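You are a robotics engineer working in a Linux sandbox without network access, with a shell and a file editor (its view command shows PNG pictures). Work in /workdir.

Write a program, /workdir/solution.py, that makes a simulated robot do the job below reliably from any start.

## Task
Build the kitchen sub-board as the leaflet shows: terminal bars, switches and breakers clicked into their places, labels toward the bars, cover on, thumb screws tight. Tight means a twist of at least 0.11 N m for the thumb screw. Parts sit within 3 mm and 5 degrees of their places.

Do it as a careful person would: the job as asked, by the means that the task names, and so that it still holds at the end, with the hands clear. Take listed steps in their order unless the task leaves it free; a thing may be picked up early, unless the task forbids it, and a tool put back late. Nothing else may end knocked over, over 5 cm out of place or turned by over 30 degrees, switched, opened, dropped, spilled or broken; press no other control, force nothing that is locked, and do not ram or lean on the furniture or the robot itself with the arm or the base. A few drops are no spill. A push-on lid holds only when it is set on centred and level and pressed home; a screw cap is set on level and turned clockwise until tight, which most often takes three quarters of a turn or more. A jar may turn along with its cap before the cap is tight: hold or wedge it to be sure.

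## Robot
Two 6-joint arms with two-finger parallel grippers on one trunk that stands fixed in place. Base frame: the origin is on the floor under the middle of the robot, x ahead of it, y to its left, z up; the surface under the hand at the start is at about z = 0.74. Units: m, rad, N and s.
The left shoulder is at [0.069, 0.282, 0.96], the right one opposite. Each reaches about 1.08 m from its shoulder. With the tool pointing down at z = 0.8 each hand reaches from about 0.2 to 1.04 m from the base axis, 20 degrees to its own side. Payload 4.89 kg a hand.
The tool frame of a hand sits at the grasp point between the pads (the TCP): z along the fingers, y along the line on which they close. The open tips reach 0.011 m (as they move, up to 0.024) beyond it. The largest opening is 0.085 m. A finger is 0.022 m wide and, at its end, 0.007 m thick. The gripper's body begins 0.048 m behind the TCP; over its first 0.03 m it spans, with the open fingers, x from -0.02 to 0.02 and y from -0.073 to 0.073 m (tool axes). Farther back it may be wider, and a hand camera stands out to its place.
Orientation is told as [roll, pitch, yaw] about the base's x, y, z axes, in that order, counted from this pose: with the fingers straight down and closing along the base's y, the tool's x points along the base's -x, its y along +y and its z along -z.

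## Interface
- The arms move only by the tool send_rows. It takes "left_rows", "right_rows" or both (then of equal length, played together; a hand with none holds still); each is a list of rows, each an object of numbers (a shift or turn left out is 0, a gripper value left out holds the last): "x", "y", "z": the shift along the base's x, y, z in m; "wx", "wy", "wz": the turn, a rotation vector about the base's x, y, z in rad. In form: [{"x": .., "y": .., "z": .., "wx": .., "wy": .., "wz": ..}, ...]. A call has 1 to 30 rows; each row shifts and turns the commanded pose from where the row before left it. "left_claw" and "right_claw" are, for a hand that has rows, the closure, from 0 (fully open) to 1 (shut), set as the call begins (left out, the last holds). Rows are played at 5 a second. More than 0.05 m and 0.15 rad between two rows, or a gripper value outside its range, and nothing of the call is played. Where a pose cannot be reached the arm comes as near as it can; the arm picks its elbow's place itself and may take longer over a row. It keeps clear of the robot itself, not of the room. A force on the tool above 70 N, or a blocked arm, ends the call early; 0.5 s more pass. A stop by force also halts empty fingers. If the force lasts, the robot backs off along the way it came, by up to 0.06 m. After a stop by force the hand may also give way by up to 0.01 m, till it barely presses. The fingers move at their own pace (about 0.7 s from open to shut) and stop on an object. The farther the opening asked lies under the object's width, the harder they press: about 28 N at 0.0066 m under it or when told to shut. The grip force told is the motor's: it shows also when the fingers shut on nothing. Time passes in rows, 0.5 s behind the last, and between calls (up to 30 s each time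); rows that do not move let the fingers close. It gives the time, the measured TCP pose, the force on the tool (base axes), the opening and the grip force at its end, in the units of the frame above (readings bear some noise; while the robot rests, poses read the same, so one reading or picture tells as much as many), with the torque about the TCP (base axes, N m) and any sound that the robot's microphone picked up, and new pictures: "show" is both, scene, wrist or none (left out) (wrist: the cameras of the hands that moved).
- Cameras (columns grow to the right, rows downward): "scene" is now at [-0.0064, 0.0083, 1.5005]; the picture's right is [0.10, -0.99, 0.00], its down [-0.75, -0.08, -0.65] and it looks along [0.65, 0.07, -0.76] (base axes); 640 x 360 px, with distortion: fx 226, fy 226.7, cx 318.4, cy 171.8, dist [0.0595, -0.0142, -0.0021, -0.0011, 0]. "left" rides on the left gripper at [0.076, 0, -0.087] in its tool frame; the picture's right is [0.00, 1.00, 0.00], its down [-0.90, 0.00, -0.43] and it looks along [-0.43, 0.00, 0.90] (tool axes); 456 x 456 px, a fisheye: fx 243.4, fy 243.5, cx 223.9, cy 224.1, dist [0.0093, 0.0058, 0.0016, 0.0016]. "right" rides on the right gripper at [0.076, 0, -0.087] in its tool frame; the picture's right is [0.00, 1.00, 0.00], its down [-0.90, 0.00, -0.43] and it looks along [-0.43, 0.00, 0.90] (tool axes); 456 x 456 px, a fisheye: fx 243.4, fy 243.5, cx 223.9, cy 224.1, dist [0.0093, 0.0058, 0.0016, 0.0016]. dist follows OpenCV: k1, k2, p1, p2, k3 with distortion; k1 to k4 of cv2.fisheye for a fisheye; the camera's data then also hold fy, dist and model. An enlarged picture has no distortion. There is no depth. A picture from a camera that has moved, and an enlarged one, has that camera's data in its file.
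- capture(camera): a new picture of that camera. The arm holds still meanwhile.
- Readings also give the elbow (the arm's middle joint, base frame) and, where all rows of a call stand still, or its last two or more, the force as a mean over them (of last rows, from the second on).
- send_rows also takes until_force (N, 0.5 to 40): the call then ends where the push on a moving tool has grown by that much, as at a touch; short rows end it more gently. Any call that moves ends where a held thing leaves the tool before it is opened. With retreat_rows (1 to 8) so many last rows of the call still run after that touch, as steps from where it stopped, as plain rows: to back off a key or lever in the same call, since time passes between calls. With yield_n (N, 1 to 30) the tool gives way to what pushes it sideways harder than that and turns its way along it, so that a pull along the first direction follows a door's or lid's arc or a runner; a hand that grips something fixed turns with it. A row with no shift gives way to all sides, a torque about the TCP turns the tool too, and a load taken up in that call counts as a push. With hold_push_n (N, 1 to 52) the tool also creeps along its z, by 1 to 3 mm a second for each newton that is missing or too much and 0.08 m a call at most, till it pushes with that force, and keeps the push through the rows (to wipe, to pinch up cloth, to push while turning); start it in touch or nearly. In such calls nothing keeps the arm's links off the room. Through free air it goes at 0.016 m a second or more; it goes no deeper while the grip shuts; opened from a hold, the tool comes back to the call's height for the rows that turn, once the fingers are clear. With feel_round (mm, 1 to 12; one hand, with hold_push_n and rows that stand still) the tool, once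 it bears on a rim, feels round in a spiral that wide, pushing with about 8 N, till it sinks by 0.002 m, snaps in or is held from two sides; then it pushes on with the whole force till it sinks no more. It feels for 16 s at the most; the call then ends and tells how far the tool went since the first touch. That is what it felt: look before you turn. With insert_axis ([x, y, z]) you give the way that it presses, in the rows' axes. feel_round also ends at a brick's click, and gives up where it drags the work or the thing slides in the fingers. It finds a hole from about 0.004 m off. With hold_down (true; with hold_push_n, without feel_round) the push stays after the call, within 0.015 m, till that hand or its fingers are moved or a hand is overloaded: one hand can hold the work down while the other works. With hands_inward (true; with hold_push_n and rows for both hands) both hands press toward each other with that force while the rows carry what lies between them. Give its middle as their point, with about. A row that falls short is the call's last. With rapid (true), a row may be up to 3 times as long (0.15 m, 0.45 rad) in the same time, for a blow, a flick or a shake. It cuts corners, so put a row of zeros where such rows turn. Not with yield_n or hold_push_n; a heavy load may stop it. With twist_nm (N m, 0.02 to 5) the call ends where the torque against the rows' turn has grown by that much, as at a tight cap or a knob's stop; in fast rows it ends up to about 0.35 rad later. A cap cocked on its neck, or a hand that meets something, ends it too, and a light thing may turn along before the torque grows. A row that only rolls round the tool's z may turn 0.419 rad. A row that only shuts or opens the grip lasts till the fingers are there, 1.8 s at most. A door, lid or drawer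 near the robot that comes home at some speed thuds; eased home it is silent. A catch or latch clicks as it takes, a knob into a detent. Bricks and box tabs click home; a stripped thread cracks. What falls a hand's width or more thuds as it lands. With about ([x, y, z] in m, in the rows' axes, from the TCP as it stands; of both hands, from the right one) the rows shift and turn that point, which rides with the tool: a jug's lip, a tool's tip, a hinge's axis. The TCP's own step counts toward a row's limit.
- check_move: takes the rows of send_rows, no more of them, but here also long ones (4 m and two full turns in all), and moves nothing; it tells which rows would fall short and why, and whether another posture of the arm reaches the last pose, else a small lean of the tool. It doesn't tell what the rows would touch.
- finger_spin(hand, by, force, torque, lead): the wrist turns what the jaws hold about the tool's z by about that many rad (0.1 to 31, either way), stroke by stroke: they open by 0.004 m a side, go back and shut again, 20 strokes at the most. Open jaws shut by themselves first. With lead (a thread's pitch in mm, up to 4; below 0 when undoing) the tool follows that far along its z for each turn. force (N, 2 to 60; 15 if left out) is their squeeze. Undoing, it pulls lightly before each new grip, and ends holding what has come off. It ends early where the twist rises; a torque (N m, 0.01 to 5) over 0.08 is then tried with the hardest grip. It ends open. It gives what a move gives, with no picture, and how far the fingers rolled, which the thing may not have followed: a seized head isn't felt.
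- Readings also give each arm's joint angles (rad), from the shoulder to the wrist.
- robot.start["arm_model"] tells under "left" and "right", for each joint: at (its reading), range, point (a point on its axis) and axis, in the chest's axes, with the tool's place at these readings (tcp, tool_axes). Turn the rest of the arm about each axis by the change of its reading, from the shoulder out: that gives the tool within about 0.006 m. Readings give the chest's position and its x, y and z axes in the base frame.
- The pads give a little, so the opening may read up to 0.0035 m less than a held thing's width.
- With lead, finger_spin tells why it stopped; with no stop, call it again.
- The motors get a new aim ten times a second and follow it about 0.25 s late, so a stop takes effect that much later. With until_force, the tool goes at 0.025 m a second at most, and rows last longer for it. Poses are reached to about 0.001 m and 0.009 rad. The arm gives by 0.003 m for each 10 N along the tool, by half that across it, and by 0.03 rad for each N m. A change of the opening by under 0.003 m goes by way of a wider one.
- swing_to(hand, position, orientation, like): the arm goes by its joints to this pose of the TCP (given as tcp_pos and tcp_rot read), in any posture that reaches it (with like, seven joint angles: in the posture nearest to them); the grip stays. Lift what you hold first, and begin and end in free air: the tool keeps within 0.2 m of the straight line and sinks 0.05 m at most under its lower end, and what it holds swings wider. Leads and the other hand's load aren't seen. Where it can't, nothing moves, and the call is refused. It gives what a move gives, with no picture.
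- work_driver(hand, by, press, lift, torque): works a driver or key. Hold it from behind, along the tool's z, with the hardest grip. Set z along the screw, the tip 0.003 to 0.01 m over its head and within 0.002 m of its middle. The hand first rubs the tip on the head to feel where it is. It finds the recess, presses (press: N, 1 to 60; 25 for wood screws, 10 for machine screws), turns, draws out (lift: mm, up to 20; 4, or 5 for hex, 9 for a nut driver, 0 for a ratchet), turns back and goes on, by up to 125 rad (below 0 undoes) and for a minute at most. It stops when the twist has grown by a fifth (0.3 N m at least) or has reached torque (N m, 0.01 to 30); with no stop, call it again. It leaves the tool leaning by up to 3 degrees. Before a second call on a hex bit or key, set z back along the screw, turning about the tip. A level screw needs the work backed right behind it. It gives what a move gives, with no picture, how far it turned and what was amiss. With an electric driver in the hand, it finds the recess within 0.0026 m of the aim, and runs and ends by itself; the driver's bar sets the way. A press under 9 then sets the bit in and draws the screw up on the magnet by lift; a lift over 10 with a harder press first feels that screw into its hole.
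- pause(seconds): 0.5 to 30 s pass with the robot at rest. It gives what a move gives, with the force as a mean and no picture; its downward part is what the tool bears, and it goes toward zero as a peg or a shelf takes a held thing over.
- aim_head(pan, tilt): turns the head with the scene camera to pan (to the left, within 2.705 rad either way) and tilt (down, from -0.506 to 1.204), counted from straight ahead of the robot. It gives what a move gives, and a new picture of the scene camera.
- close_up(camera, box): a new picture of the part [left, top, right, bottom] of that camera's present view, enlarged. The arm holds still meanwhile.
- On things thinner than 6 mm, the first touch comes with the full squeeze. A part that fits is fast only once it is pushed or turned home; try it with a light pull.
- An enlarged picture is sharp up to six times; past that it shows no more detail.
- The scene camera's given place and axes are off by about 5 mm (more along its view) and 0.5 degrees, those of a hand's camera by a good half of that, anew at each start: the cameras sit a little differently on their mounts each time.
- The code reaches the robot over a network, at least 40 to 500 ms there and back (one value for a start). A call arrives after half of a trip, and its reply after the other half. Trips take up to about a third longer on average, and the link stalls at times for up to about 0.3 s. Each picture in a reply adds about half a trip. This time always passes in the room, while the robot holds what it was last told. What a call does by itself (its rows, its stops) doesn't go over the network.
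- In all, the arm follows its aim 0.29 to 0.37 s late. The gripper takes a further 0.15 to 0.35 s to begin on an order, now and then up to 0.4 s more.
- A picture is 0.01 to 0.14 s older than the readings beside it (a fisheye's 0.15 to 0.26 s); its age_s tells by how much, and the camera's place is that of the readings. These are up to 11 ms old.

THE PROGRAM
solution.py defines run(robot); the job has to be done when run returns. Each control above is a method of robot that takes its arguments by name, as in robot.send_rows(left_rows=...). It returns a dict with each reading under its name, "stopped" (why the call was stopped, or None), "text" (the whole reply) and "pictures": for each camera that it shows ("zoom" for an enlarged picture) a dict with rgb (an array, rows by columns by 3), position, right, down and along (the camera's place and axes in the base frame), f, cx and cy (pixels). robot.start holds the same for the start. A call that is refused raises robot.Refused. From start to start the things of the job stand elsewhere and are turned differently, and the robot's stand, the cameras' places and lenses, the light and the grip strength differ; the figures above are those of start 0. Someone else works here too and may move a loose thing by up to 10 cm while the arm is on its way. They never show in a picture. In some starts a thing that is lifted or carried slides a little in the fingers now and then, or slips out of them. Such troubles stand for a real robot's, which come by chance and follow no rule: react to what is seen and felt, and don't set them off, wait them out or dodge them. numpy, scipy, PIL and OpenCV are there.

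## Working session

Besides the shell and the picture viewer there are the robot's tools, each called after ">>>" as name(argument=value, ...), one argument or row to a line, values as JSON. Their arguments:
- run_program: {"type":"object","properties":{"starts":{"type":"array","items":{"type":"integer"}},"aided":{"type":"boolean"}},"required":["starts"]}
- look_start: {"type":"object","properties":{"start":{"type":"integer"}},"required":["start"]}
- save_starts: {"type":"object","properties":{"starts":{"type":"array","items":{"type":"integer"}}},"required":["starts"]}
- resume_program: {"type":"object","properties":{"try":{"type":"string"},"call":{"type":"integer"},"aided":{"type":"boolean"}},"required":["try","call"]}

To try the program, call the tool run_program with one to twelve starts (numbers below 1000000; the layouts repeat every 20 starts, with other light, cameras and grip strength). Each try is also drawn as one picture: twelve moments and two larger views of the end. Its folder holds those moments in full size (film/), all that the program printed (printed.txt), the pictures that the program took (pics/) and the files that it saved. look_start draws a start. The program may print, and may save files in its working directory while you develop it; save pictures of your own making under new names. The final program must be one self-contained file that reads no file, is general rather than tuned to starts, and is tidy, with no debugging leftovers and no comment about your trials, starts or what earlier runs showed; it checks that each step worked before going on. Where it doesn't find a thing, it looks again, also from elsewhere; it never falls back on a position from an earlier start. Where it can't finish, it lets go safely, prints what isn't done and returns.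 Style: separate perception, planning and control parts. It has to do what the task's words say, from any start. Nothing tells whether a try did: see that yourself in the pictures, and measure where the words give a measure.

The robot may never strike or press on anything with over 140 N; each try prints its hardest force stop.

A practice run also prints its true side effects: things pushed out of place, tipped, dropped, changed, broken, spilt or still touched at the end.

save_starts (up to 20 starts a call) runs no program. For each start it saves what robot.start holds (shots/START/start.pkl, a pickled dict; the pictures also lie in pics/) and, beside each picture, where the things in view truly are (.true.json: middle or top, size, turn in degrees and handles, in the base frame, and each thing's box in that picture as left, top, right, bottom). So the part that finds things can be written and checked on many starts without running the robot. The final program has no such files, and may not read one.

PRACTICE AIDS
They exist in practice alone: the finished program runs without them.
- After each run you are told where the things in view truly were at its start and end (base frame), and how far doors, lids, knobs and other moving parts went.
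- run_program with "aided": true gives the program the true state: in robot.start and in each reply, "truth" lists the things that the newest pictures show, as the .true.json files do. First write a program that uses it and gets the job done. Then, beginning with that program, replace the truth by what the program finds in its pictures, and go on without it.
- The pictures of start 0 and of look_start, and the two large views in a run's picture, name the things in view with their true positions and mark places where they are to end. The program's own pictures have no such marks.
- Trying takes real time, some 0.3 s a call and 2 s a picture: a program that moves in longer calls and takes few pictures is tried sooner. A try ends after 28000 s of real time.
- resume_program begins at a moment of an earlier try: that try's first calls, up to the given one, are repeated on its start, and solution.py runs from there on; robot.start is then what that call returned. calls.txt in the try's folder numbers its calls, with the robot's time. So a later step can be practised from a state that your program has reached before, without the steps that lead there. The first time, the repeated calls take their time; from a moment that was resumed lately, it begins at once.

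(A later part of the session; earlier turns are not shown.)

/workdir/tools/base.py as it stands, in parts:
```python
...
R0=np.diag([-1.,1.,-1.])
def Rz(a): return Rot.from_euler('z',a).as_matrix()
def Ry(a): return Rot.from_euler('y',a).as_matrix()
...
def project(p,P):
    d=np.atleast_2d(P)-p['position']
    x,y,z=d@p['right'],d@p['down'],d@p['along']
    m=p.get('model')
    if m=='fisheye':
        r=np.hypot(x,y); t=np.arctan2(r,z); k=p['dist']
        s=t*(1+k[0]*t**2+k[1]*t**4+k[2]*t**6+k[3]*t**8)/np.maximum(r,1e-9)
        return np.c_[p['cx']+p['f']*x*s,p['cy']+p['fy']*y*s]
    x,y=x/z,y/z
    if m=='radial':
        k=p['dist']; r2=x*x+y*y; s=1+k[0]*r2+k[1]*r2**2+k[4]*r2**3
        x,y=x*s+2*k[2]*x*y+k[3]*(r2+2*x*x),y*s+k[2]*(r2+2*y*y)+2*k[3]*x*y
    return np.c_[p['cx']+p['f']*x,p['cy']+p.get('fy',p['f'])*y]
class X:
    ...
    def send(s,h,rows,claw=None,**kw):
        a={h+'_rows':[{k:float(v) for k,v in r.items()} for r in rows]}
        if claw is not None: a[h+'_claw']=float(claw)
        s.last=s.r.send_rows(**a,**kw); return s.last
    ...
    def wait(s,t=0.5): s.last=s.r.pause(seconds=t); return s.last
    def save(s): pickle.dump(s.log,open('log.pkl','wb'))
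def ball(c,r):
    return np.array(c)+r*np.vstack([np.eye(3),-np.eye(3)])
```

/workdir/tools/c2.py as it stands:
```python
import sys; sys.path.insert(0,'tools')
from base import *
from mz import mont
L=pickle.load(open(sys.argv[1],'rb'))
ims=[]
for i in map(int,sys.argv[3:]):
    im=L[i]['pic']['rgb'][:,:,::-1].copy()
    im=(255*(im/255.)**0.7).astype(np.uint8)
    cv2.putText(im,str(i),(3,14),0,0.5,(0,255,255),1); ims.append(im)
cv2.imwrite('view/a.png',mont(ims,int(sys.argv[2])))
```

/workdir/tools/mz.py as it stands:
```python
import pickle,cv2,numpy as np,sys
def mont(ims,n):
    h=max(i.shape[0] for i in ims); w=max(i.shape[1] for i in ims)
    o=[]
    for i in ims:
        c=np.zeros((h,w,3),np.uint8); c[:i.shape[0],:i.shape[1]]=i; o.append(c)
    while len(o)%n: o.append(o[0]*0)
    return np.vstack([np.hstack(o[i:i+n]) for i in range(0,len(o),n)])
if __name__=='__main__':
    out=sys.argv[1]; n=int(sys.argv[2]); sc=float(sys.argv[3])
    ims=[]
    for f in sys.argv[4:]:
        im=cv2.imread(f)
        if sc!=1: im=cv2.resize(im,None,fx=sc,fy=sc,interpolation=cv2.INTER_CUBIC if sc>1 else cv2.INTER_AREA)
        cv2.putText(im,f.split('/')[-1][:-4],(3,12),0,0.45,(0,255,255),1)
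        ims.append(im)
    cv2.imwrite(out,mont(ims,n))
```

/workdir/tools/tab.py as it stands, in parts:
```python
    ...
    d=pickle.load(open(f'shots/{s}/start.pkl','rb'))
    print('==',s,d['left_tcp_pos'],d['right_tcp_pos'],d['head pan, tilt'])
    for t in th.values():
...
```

View /workdir/view/a.png

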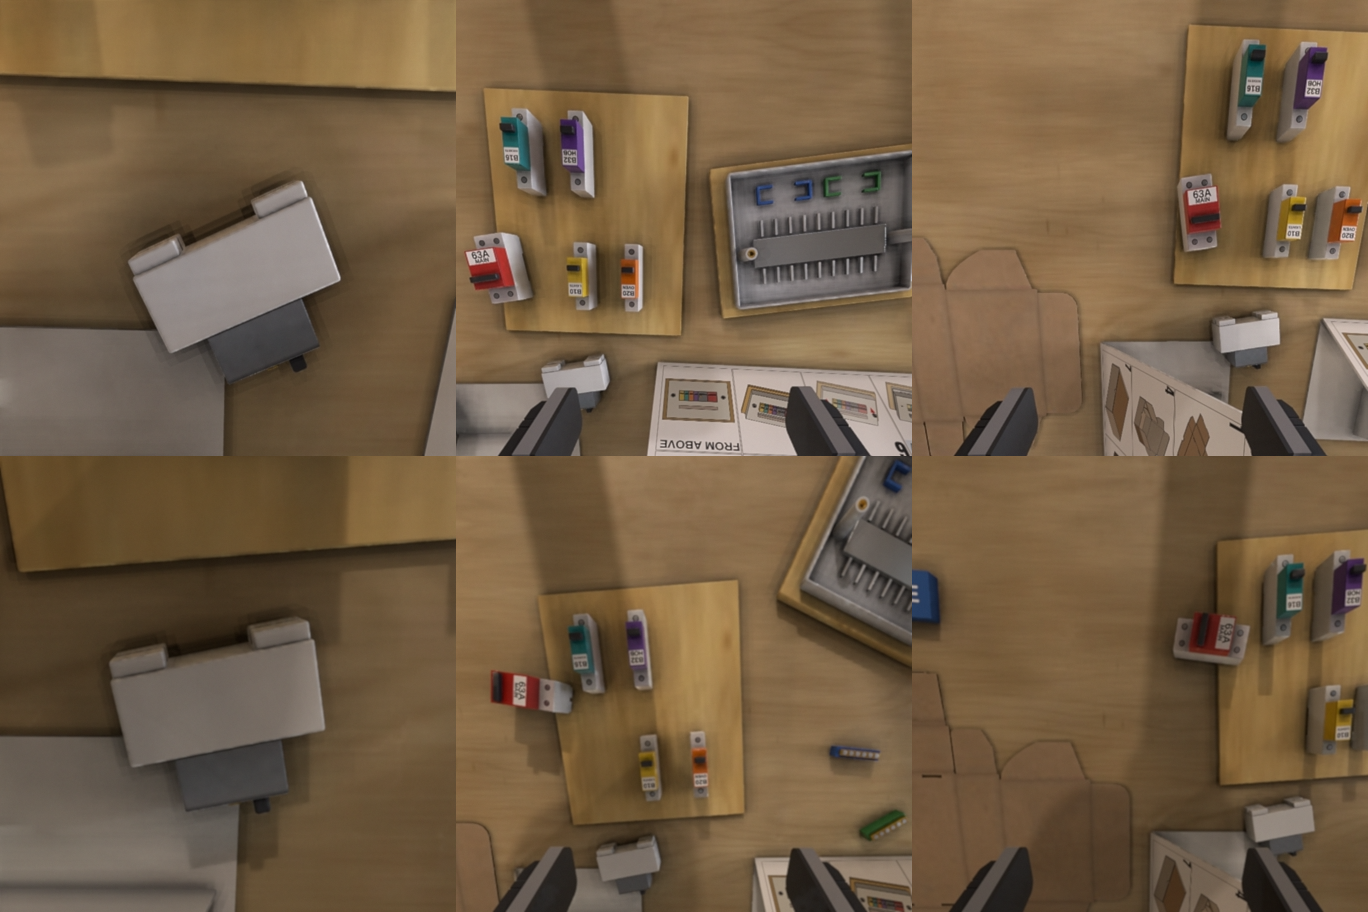

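View /workdir/runs/006_start20/film.png

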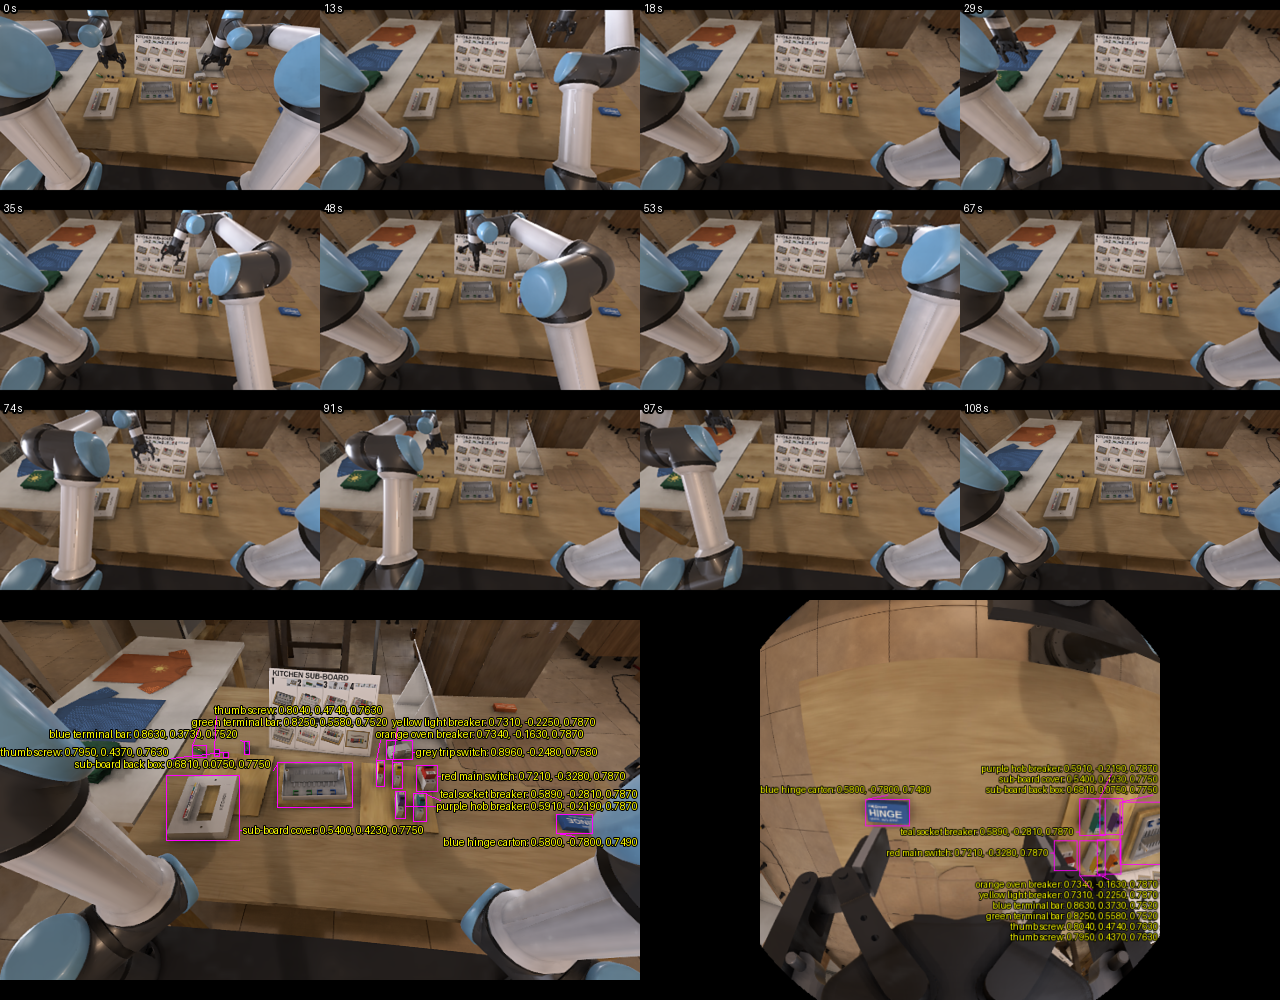

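```bash
cd /workdir; cp solution.py tools/collect.py; cp tools/base.py solution.py; cat >> solution.py <<'E'
def run(robot):
    x=X(robot); x.err=lambda *a:None
    def go(h,p,R,claw=None):
        rows=x.rows(h,p,R)+[{}]*2
        for i in range(0,len(rows),30): x.send(h,rows[i:i+30],claw)
    def shot(h,box,tag):
        o=robot.close_up(camera=h,box=[int(b) for b in box])
        x.log.append(dict(tag=tag,hand=h,pic=o['pictures']['zoom'],read={k:v for k,v in x.last.items() if k not in('pictures','truth')}))
    def head(c,r,tag):
        uv=project(robot.start['pictures']['scene'],ball(c,r)); shot('scene',[*uv.min(0),*uv.max(0)],tag)
    go('left',[0.42,0.66,1.08],R0); go('right',[0.42,-0.62,1.08],R0)
    head([0.93,-0.05,0.87],0.25,'leaflet'); head([1.08,-0.45,0.87],0.28,'stand')
    for p,R in(([0.70,-0.30,1.2],Ry(-0.3)@R0),([0.70,-0.65,1.2],Rz(0.5)@Ry(-0.3)@R0),([0.72,-0.1,1.2],Rz(-0.7)@Ry(-0.3)@R0),([0.72,-0.5,1.0],Rz(0.9)@Ry(-0.6)@R0)):
        go('right',p,R); shot('right',[90,30,360,300],'stands')
    # the right hand seen by the left camera, from the side
    go('left',[0.5,0.18,1.0],Rz(-np.pi/2)@Ry(-1.1)@R0)
    for yaw,claw in((0,0),(-np.pi/2,0),(-np.pi/2,0.45),(-np.pi/2,0.8),(np.pi/2,0.8)):
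        go('right',[0.5,-0.16,0.98],Rz(yaw)@R0,claw); x.wait(1); shot('left',[114,70,334,290],'hand')
    x.save()
E
```

```text
(no output)
```

>>> run_program(
  starts=[11],
)

```text
start 11: the program crashed; ended at 7 s after 4 calls; force stops 0; side effects: none; picture: runs/007_start11/film.png
truly, at the start (base frame, m): sub-board back box middle [0.58, -0.03, 0.775], turned -90.0 degrees; sub-board cover middle [0.567, 0.275, 0.776], turned -90.0 degrees; red main switch middle [0.722, -0.421, 0.787], turned -109.0 degrees; grey trip switch middle [0.553, -0.22, 0.787], turned 104.0 degrees; purple hob breaker middle [0.555, -0.335, 0.787], turned -90.0 degrees; orange oven breaker middle [0.695, -0.273, 0.787], turned -90.0 degrees; teal socket breaker middle [0.555, -0.397, 0.787], turned -90.0 degrees; yellow light breaker middle [0.695, -0.335, 0.787], turned -90.0 degrees; blue terminal bar middle [0.917, 0.214, 0.752], turned -63.0 degrees; green terminal bar middle [0.846, 0.226, 0.752], turned -148.0 degrees; thumb screw middle [0.718, 0.419, 0.754], turned -127.0 degrees; thumb screw middle [0.662, 0.124, 0.754], turned 1.0 degrees; sub-board parts board middle [0.625, -0.335, 0.744], turned -90.0 degrees; sub-board parts board middle [0.625, 0.275, 0.753], turned -90.0 degrees; sub-board leaflet middle [0.91, -0.055, 0.873], turned -95.0 degrees; brown spares box left lid wing middle [0.739, -0.709, 0.741], turned to 0.0 degrees (shut 90.0, open 0.0)
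truly, at the end (base frame, m): sub-board back box middle [0.58, -0.03, 0.775], turned -90.0 degrees; sub-board cover middle [0.567, 0.275, 0.776], turned -90.0 degrees; red main switch middle [0.722, -0.421, 0.787], turned -109.0 degrees; grey trip switch middle [0.553, -0.22, 0.787], turned 104.0 degrees; purple hob breaker middle [0.555, -0.335, 0.787], turned -90.0 degrees; orange oven breaker middle [0.695, -0.273, 0.787], turned -90.0 degrees; teal socket breaker middle [0.555, -0.397, 0.787], turned -90.0 degrees; yellow light breaker middle [0.695, -0.335, 0.787], turned -90.0 degrees; blue terminal bar middle [0.917, 0.214, 0.752], turned -63.0 degrees; green terminal bar middle [0.846, 0.226, 0.752], turned -148.0 degrees; thumb screw middle [0.718, 0.419, 0.754], turned -127.0 degrees; thumb screw middle [0.662, 0.124, 0.754], turned 1.0 degrees; blue hinge carton middle [0.53, -0.88, 0.749], turned 86.0 degrees; folded green t-shirt middle [0.673, 0.84, 0.771], turned -179.0 degrees; folded green t-shirt middle [0.666, 0.836, 0.75], turned 179.0 degrees
truly, parts that move: brown spares box left lid wing turns from 90 (shut) to 0 (open) degrees: 0 at the start, 0 to 0 on the way, 0 at the end; brown spares box tuck flap turns from 90 (shut) to 0 (open) degrees: -0 at the start, -0 to -0 on the way, -0 at the end
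Traceback (most recent call last):
  File "solution.py", line 75, in run
    head([0.93,-0.05,0.87],0.25,'leaflet'); head([1.08,-0.45,0.87],0.28,'stand')
                                            ~~~~^^^^^^^^^^^^^^^^^^^^^^^^^^^^^^^^
  File "solution.py", line 73, in head
    uv=project(robot.start['pictures']['scene'],ball(c,r)); shot('scene',[*uv.min(0),*uv.max(0)],tag)
                                                            ~~~~^^^^^^^^^^^^^^^^^^^^^^^^^^^^^^^^^^^^^
  File "solution.py", line 70, in shot
    o=robot.close_up(camera=h,box=[int(b) for b in box])
Refused: -2 is not a number from 0 to 360
```

```bash
cd /workdir; python3 tools/c2.py runs/007_start11/log.pkl 3 0 1 2 3 4 5;  cp view/a.png view/b.png; python3 - <<'E'
import sys; sys.path.insert(0,'tools')
from base import *
from mz import mont
L=pickle.load(open('runs/007_start11/log.pkl','rb'))
ims=[]
for e in L[6:]:
    p=e['pic']; r=e['read']; P=np.array(r['right_tcp_pos']); R=Rot.from_euler('xyz',r['right_tcp_rot']).as_matrix()@R0
    # rectify on the plane through the tool axis, 0.6 mm per px
    u,v=np.meshgrid(np.arange(-250,250)*0.0006,np.arange(-560,60)*0.0006)
    X=P+np.stack([u,0*u,-v],-1).reshape(-1,3)
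    uv=project(p,X).reshape(*u.shape,2).astype(np.float32)
    im=cv2.remap(p['rgb'][:,:,::-1].copy(),uv[...,0],uv[...,1],cv2.INTER_CUBIC)
    im=(255*(im/255.)**0.55).astype(np.uint8)
    for k in range(-320,41,20):
        y=int(560+k/0.6); cv2.line(im,(0,y),(500,y),(0,255,255) if k%100==0 else (0,150,0),1); cv2.putText(im,str(k),(2,y-2),0,0.35,(0,255,255))
    for k in range(-140,141,20):
        y=int(250+k/0.6); cv2.line(im,(y,0),(y,620),(0,255,255) if k%100==0 else (0,150,0),1)
    print(r['right_opening'],p['position'],P)
    ims.append(im)
cv2.imwrite('view/a.png',mont(ims[:4],4))
E
```

```text
Traceback (most recent call last):
  File "/workdir/tools/c2.py", line 4, in <module>
    L=pickle.load(open(sys.argv[1],'rb'))
                  ~~~~^^^^^^^^^^^^^^^^^^
FileNotFoundError: [Errno 2] No such file or directory: 'runs/007_start11/log.pkl'
Traceback (most recent call last):
  File "<stdin>", line 4, in <module>
FileNotFoundError: [Errno 2] No such file or directory: 'runs/007_start11/log.pkl'
```

View /workdir/view/b.png

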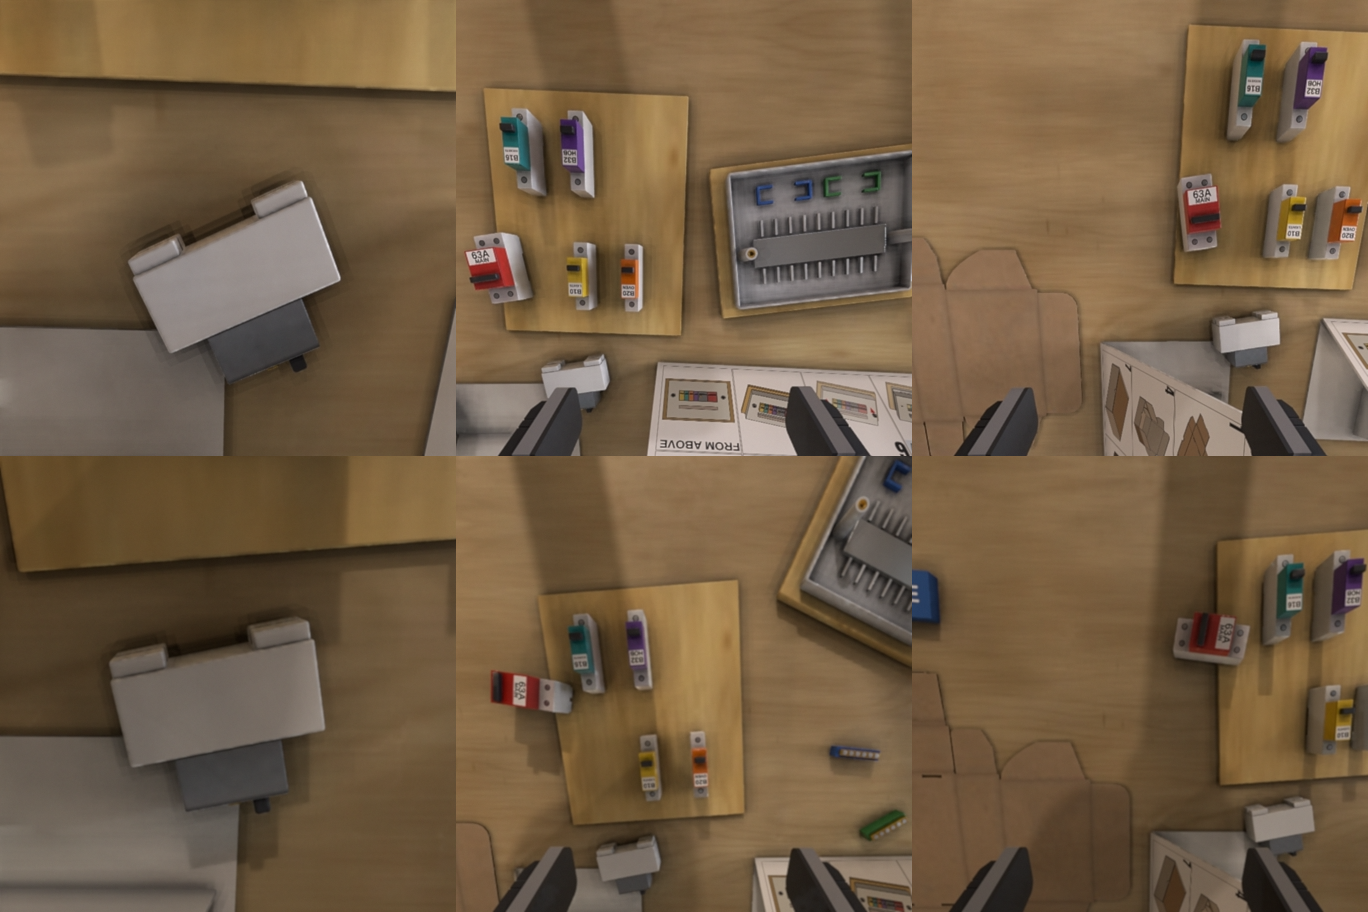

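View /workdir/view/a.png

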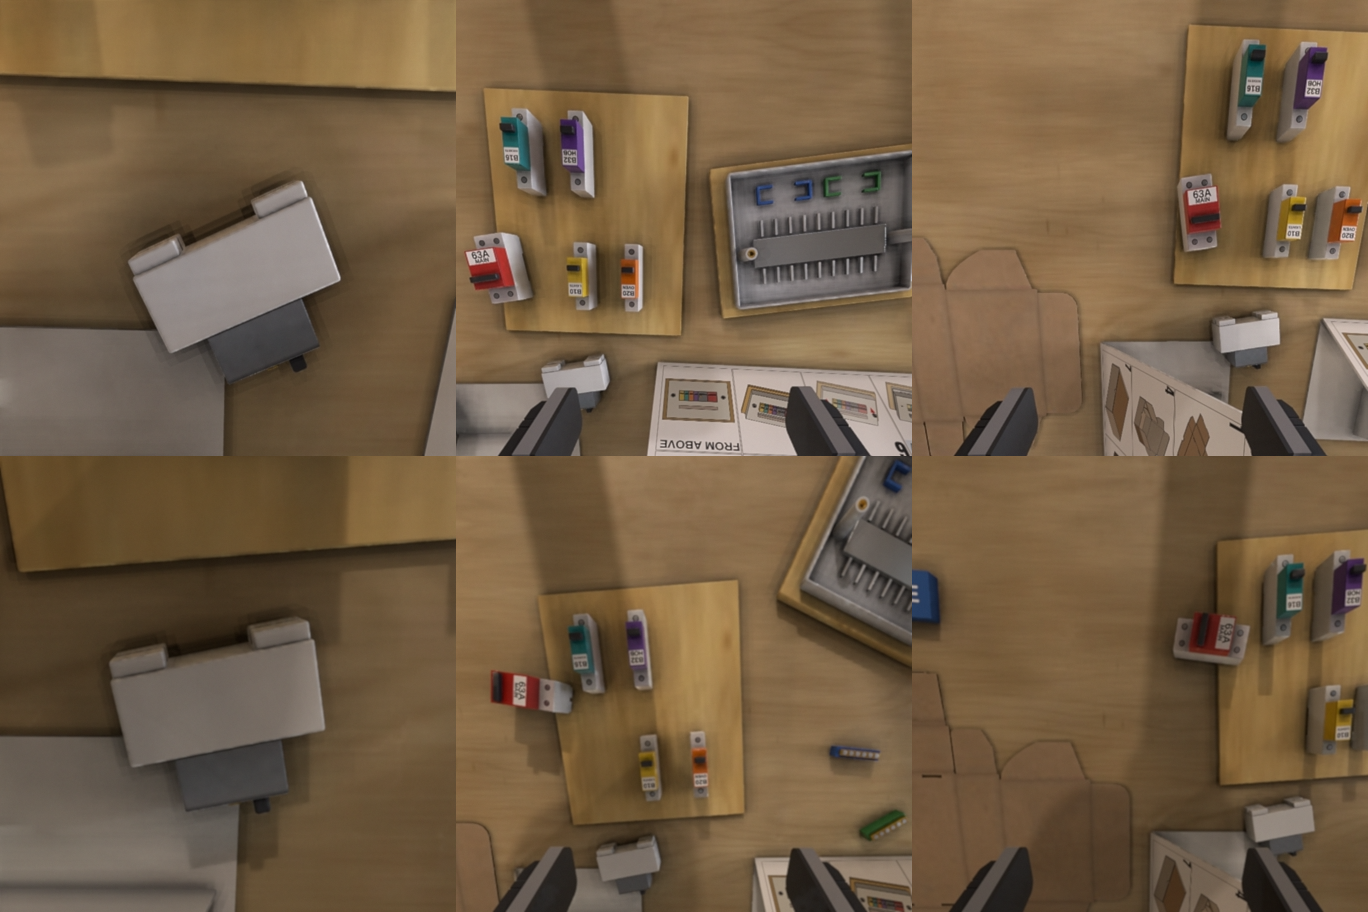

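```bash
cd /workdir; sed -i 's/box=\[int(b) for b in box\]/box=[max(0,int(b)) for b in box]/' solution.py
```

```text
(no output)
```

>>> run_program(
  starts=[11],
)

```text
start 11: the program ran to its end; ended at 50 s after 28 calls; force stops 0; side effects: none; picture: runs/008_start11/film.png
truly, at the start (base frame, m): sub-board back box middle [0.58, -0.03, 0.775], turned -90.0 degrees; sub-board cover middle [0.567, 0.275, 0.776], turned -90.0 degrees; red main switch middle [0.722, -0.421, 0.787], turned -109.0 degrees; grey trip switch middle [0.553, -0.22, 0.787], turned 104.0 degrees; purple hob breaker middle [0.555, -0.335, 0.787], turned -90.0 degrees; orange oven breaker middle [0.695, -0.273, 0.787], turned -90.0 degrees; teal socket breaker middle [0.555, -0.397, 0.787], turned -90.0 degrees; yellow light breaker middle [0.695, -0.335, 0.787], turned -90.0 degrees; blue terminal bar middle [0.917, 0.214, 0.752], turned -63.0 degrees; green terminal bar middle [0.846, 0.226, 0.752], turned -148.0 degrees; thumb screw middle [0.718, 0.419, 0.754], turned -127.0 degrees; thumb screw middle [0.662, 0.124, 0.754], turned 1.0 degrees; sub-board parts board middle [0.625, -0.335, 0.744], turned -90.0 degrees; sub-board parts board middle [0.625, 0.275, 0.753], turned -90.0 degrees; sub-board leaflet middle [0.91, -0.055, 0.873], turned -95.0 degrees; brown spares box left lid wing middle [0.739, -0.709, 0.741], turned to 0.0 degrees (shut 90.0, open 0.0)
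truly, at the end (base frame, m): sub-board back box middle [0.58, -0.03, 0.775], turned -90.0 degrees; sub-board cover middle [0.567, 0.275, 0.776], turned -90.0 degrees; red main switch middle [0.722, -0.421, 0.787], turned -109.0 degrees; grey trip switch middle [0.553, -0.22, 0.787], turned 104.0 degrees; purple hob breaker middle [0.555, -0.335, 0.787], turned -90.0 degrees; orange oven breaker middle [0.695, -0.273, 0.787], turned -90.0 degrees; teal socket breaker middle [0.555, -0.397, 0.787], turned -90.0 degrees; yellow light breaker middle [0.695, -0.335, 0.787], turned -90.0 degrees; blue terminal bar middle [0.917, 0.214, 0.752], turned -63.0 degrees; green terminal bar middle [0.846, 0.226, 0.752], turned -148.0 degrees; thumb screw middle [0.718, 0.419, 0.754], turned -127.0 degrees; thumb screw middle [0.662, 0.124, 0.754], turned 1.0 degrees; sub-board parts board middle [0.625, 0.275, 0.753], turned -90.0 degrees; sub-board parts board middle [0.625, -0.335, 0.744], turned -90.0 degrees; sub-board leaflet middle [0.91, -0.055, 0.873], turned -95.0 degrees
truly, parts that move: brown spares box left lid wing turns from 90 (shut) to 0 (open) degrees: 0 at the start, 0 to 0 on the way, 0 at the end; brown spares box tuck flap turns from 90 (shut) to 0 (open) degrees: -0 at the start, -0 to -0 on the way, -0 at the end; brown spares box lid turns from 90 (shut) to 0 (open) degrees: -0 at the start, -0 to -0 on the way, -0 at the end
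```

```bash
cd /workdir; python3 tools/c2.py runs/008_start11/log.pkl 3 0 1 2 3 4 5;  cp view/a.png view/b.png; python3 - <<'E'
import sys; sys.path.insert(0,'tools')
from base import *
from mz import mont
L=pickle.load(open('runs/008_start11/log.pkl','rb'))
ims=[]
for e in L[6:]:
    p=e['pic']; r=e['read']; P=np.array(r['right_tcp_pos']); R=Rot.from_euler('xyz',r['right_tcp_rot']).as_matrix()@R0
    u,v=np.meshgrid(np.arange(-220,220)*0.0006,np.arange(-500,60)*0.0006)
    X=P+np.stack([u,0*u,-v],-1).reshape(-1,3)
    uv=project(p,X).reshape(*u.shape,2).astype(np.float32)
    im=cv2.remap(p['rgb'][:,:,::-1].copy(),uv[...,0],uv[...,1],cv2.INTER_CUBIC)
    im=(255*(im/255.)**0.55).astype(np.uint8)
    for k in range(-280,41,20):
        y=int(500+k/0.6); cv2.line(im,(0,y),(500,y),(0,255,255) if k%100==0 else (0,150,0),1); cv2.putText(im,str(k),(2,y-2),0,0.35,(0,255,255))
    for k in range(-120,141,20):
        y=int(220+k/0.6); cv2.line(im,(y,0),(y,620),(0,255,255) if k%100==0 else (0,150,0),1)
    print(r['right_opening'],p['position'],P)
    ims.append(im)
cv2.imwrite('view/a.png',mont(ims[:4],4))
E
```

```text
0.0852 [0.4999 0.2913 0.9707] [ 0.4999 -0.1611  0.9794]
0.0852 [0.4999 0.2913 0.9707] [ 0.5011 -0.1594  0.9797]
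0.0472 [0.4999 0.2913 0.9707] [ 0.5001 -0.1594  0.9796]
0.0172 [0.4999 0.2913 0.9707] [ 0.5    -0.1604  0.9797]
0.0172 [0.4999 0.2913 0.9707] [ 0.5003 -0.1602  0.9802]
```

```bash
cd /workdir; ls; ls src tools view runs; cat src/a_geometry.py; cat tools/base.py
```

```text
M5.pkl
pics
runs
shots
solution.py
src
start0
tab.txt
tools
view
runs:
002_start11
003_start11
004_start11
005_start11
006_start20
006_start32
007_start11
008_start11

src:
a_geometry.py

tools:
base.py
c1.py
c2.py
collect.py
g1.py
g2.py
geo.py
h1.py
mont.py
mz.py
tab.py
tri.py

view:
a.png
b.png
box.png
boxq.png
cover.png
f1.png
f2.png
f3.png
f4.png
f5.png
left.png
m0.png
m1.png
right.png
x.png
"""Builds the kitchen sub-board: terminal bars, switches, breakers, cover and thumb screws.

The file has five parts: geometry, models of the things, perception, planning and control.
The job at its end joins them. Poses are 4 x 4 matrices, lengths are in metres unless a
table says millimetres.
"""
import itertools
from dataclasses import dataclass, field

import cv2
import numpy as np
from scipy import ndimage
from scipy.spatial.transform import Rotation

# ======================================================================================
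# Geometry
# ======================================================================================

MM = 1e-3
X, Y, Z = np.eye(3)


def frame(axes=None, origin=(0, 0, 0)):
    pose = np.eye(4)
    if axes is not None:
        pose[:3, :3] = axes
    pose[:3, 3] = origin
    return pose


def shift(x=0.0, y=0.0, z=0.0):
    return frame(origin=(x, y, z))


def turn(vector):
    return frame(Rotation.from_rotvec(vector).as_matrix())


def inv(pose):
    return frame(pose[:3, :3].T, -pose[:3, :3].T @ pose[:3, 3])


def apply(pose, points):
    return np.asarray(points) @ pose[:3, :3].T + pose[:3, 3]


def unit(vectors):
    return vectors / (np.linalg.norm(vectors, axis=-1, keepdims=True) + 1e-12)


def nudge(pose, step):
    """The pose shifted by step[:3] and turned about its own origin by step[3:], in outer axes."""
    return frame(turn(step[3:])[:3, :3] @ pose[:3, :3], pose[:3, 3] + step[:3])


def step_between(start, end):
    """The step for which nudge(start, step) is end."""
    spin = Rotation.from_matrix(end[:3, :3] @ start[:3, :3].T).as_rotvec()
    return np.r_[end[:3, 3] - start[:3, 3], spin]


def apart(one, other):
    """Distance and angle between two poses."""
    step = step_between(one, other)
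    return np.linalg.norm(step[:3]), np.linalg.norm(step[3:])


def swing(start, end):
    """The least turn that takes one direction to another."""
    axis = np.cross(start, end)
    return turn(unit(axis) * np.arctan2(np.linalg.norm(axis), np.dot(start, end)))


def wrap(angle):
    return (angle + np.pi) % (2 * np.pi) - np.pi


class Shape:
    """A rigid thing made of blocks (x0, x1, y0, y1, z0, z1, colour) and upright rods
    (x, y, radius, z0, z1, colour), given in millimetres."""

    def __init__(self, blocks=(), rods=(), spacing=2.0):
        spans = np.array([b[:6] for b in blocks], float).reshape(-1, 3, 2) * MM
        self.low, self.high = spans.min(2), spans.max(2)
        self.rods = np.array([r[:5] for r in rods], float).reshape(-1, 5) * MM
        self.colours = np.array([p[-1] for p in (*blocks, *rods)] + ["around"])
        self.spacing = spacing * MM
        x, y, radius, z0, z1 = self.rods.T
        self.hull_low = np.r_[self.low, np.c_[x - radius, y - radius, z0]]
        self.hull_high = np.r_[self.high, np.c_[x + radius, y + radius, z1]]
        self.bounds = np.array([self.hull_low.min(0), self.hull_high.max(0)])
        self.middle = self.bounds.mean(0)
        self.radius = np.linalg.norm(self.bounds[1] - self.middle)
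        self.corners = np.array([c for span in zip(self.hull_low, self.hull_high)
                                 for c in itertools.product(*zip(*span))])
        self._edges = None

    def cast(self, eye, rays):
        """For each ray: how far it runs, which piece it meets (-1: none) and on which side."""
        rate = 1 / np.where(np.abs(rays) < 1e-12, 1e-12, rays)
        one, two = (self.low - eye) * rate[:, None], (self.high - eye) * rate[:, None]
        entry = np.minimum(one, two)
        depth, side = entry.max(2), entry.argmax(2)
        depth = np.where((depth < np.maximum(one, two).min(2)) & (depth > 0), depth, np.inf)
        if len(self.rods):
            off = eye[:2] - self.rods[:, :2]
            a = (rays[:, :2] ** 2).sum(1)[:, None] + 1e-15
            b = rays[:, :2] @ off.T
            square = b * b - a * ((off ** 2).sum(1) - self.rods[:, 2] ** 2)
            root = np.sqrt(np.maximum(square, 0))
            one, two = ((self.rods[:, k] - eye[2]) * rate[:, 2:] for k in (3, 4))
            cap, wall = np.minimum(one, two), (-b - root) / a
            entry = np.maximum(cap, wall)
            met = (square > 0) & (entry > 0) & (entry < np.minimum((root - b) / a, np.maximum(one, two)))
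            depth = np.c_[depth, np.where(met, entry, np.inf)]
            side = np.c_[side, np.where(cap > wall, 2, 3)]
        piece, ray = depth.argmin(1), np.arange(len(rays))
        depth = depth[ray, piece]
        return depth, np.where(np.isfinite(depth), piece, -1), side[ray, piece]

    def distance(self, points):
        """Distance of each point from the shape, below zero inside it."""
        gap = np.maximum(self.hull_low - points[:, None], points[:, None] - self.hull_high)
        return (np.linalg.norm(np.maximum(gap, 0), axis=2) + np.minimum(gap.max(2), 0)).min(1)

    def _stations(self, start, end):
        count = int((end - start) / self.spacing)
        return start + (np.arange(count) + 0.5) / max(count, 1) * (end - start)

    def _fixed_edges(self):
        rows = []
        for low, high in zip(self.low, self.high):
            for a, one, two in itertools.product(range(3), (low, high), (low, high)):
                for along in self._stations(low[a], high[a]):
                    point = np.roll([along, one[(a + 1) % 3], two[(a + 2) % 3]], a)
                    rows.append([*point, *np.eye(3)[a]])
        for x, y, radius, *ends in self.rods:
            count = max(12, int(2 * np.pi * radius / self.spacing))
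            for z, angle in itertools.product(ends, np.arange(count) * 2 * np.pi / count):
                cos, sin = np.cos(angle), np.sin(angle)
                rows.append([x + radius * cos, y + radius * sin, z, -sin, cos, 0])
        return np.array(rows)

    def edges(self, eye):
        """Points on all edges and on the rods' outlines as seen from eye, and their directions."""
        if self._edges is None:
            self._edges = self._fixed_edges()
        rows = []
        for x, y, radius, z0, z1 in self.rods:
            facing = np.arctan2(eye[1] - y, eye[0] - x)
            spread = np.arccos(min(1.0, radius / (np.hypot(eye[0] - x, eye[1] - y) + 1e-9)))
            for angle, z in itertools.product((facing - spread, facing + spread), self._stations(z0, z1)):
                rows.append([x + radius * np.cos(angle), y + radius * np.sin(angle), z, *Z])
        rows = np.r_[self._edges, np.reshape(rows, (-1, 6))]
        return rows[:, :3], rows[:, 3:]
import numpy as np, pickle, cv2
from scipy.spatial.transform import Rotation as Rot
R0=np.diag([-1.,1.,-1.])
def Rz(a): return Rot.from_euler('z',a).as_matrix()
def Ry(a): return Rot.from_euler('y',a).as_matrix()
def Rx(a): return Rot.from_euler('x',a).as_matrix()
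def project(p,P):
    d=np.atleast_2d(P)-p['position']
    x,y,z=d@p['right'],d@p['down'],d@p['along']
    m=p.get('model')
    if m=='fisheye':
        r=np.hypot(x,y); t=np.arctan2(r,z); k=p['dist']
        s=t*(1+k[0]*t**2+k[1]*t**4+k[2]*t**6+k[3]*t**8)/np.maximum(r,1e-9)
        return np.c_[p['cx']+p['f']*x*s,p['cy']+p['fy']*y*s]
    x,y=x/z,y/z
    if m=='radial':
        k=p['dist']; r2=x*x+y*y; s=1+k[0]*r2+k[1]*r2**2+k[4]*r2**3
        x,y=x*s+2*k[2]*x*y+k[3]*(r2+2*x*x),y*s+k[2]*(r2+2*y*y)+2*k[3]*x*y
    return np.c_[p['cx']+p['f']*x,p['cy']+p.get('fy',p['f'])*y]
class X:
    def __init__(s,robot):
        s.r=robot; s.last=robot.start; s.log=[]; s.cam={}
        for h in('left','right'):
            p=robot.start['pictures'].get(h)
            if p is None: p=robot.capture(camera=h)['pictures'][h]
            P,R=s.pose(h)
            s.cam[h]=dict(p,position=R.T@(p['position']-P),right=R.T@p['right'],down=R.T@p['down'],along=R.T@p['along'])
    def pose(s,h):
        return np.array(s.last[h+'_tcp_pos']),Rot.from_euler('xyz',s.last[h+'_tcp_rot']).as_matrix()@R0
    def rows(s,h,p,R,step=0.045,ang=0.14,n=None):
        P,Q=s.pose(h); d=np.array(p)-P; w=Rot.from_matrix(R@Q.T).as_rotvec()
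        n=n or int(max(1,np.ceil(np.linalg.norm(d)/step),np.ceil(np.linalg.norm(w)/ang)))
        return [dict(x=d[0]/n,y=d[1]/n,z=d[2]/n,wx=w[0]/n,wy=w[1]/n,wz=w[2]/n) for _ in range(n)]
    def send(s,h,rows,claw=None,**kw):
        a={h+'_rows':[{k:float(v) for k,v in r.items()} for r in rows]}
        if claw is not None: a[h+'_claw']=float(claw)
        s.last=s.r.send_rows(**a,**kw); return s.last
    def go(s,h,p,R,claw=None,fine=False,step=0.045,**kw):
        rows=s.rows(h,p,R,step)
        for i in range(0,len(rows),30): s.send(h,rows[i:i+30],claw,**kw)
        s.err(h,p,R)
        if fine:
            s.send(h,s.rows(h,p,R)+[{}]); s.err(h,p,R)
        return s.last
    def err(s,h,p,R):
        P,Q=s.pose(h)
        print('  %s t=%.1f err'%(h,s.last['t']),np.round((P-p)*1000,1),np.round(Rot.from_matrix(Q@R.T).as_rotvec()*1000,1),s.last['stopped'],s.last[h+'_force'],s.last[h+'_opening'])
    def zoom(s,h,pts,tag='',pad=1.0):
        P,R=s.pose(h); c=s.cam[h]
        c=dict(c,position=P+R@c['position'],right=R@c['right'],down=R@c['down'],along=R@c['along'])
        uv=project(c,np.array(pts)); lo,hi=uv.min(0),uv.max(0); m=(lo+hi)/2; r=max((hi-lo).max()/2*pad,30)
        box=[int(max(0,m[0]-r)),int(max(0,m[1]-r)),int(min(456,m[0]+r)),int(min(456,m[1]+r))]
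        o=s.r.close_up(camera=h,box=box)
        s.log.append(dict(tag=tag,hand=h,pic=o['pictures']['zoom'],read={k:v for k,v in s.last.items() if k!='pictures'},own={k:v for k,v in o.items() if k!='pictures'},box=box))
        return o
    def cap(s,h,tag=''):
        o=s.r.capture(camera=h)
        s.log.append(dict(tag=tag,hand=h,pic=o['pictures'][h],read={k:v for k,v in s.last.items() if k!='pictures'},own={k:v for k,v in o.items() if k!='pictures'}))
        return o
    def wait(s,t=0.5): s.last=s.r.pause(seconds=t); return s.last
    def save(s): pickle.dump(s.log,open('log.pkl','wb'))
def ball(c,r):
    return np.array(c)+r*np.vstack([np.eye(3),-np.eye(3)])
```

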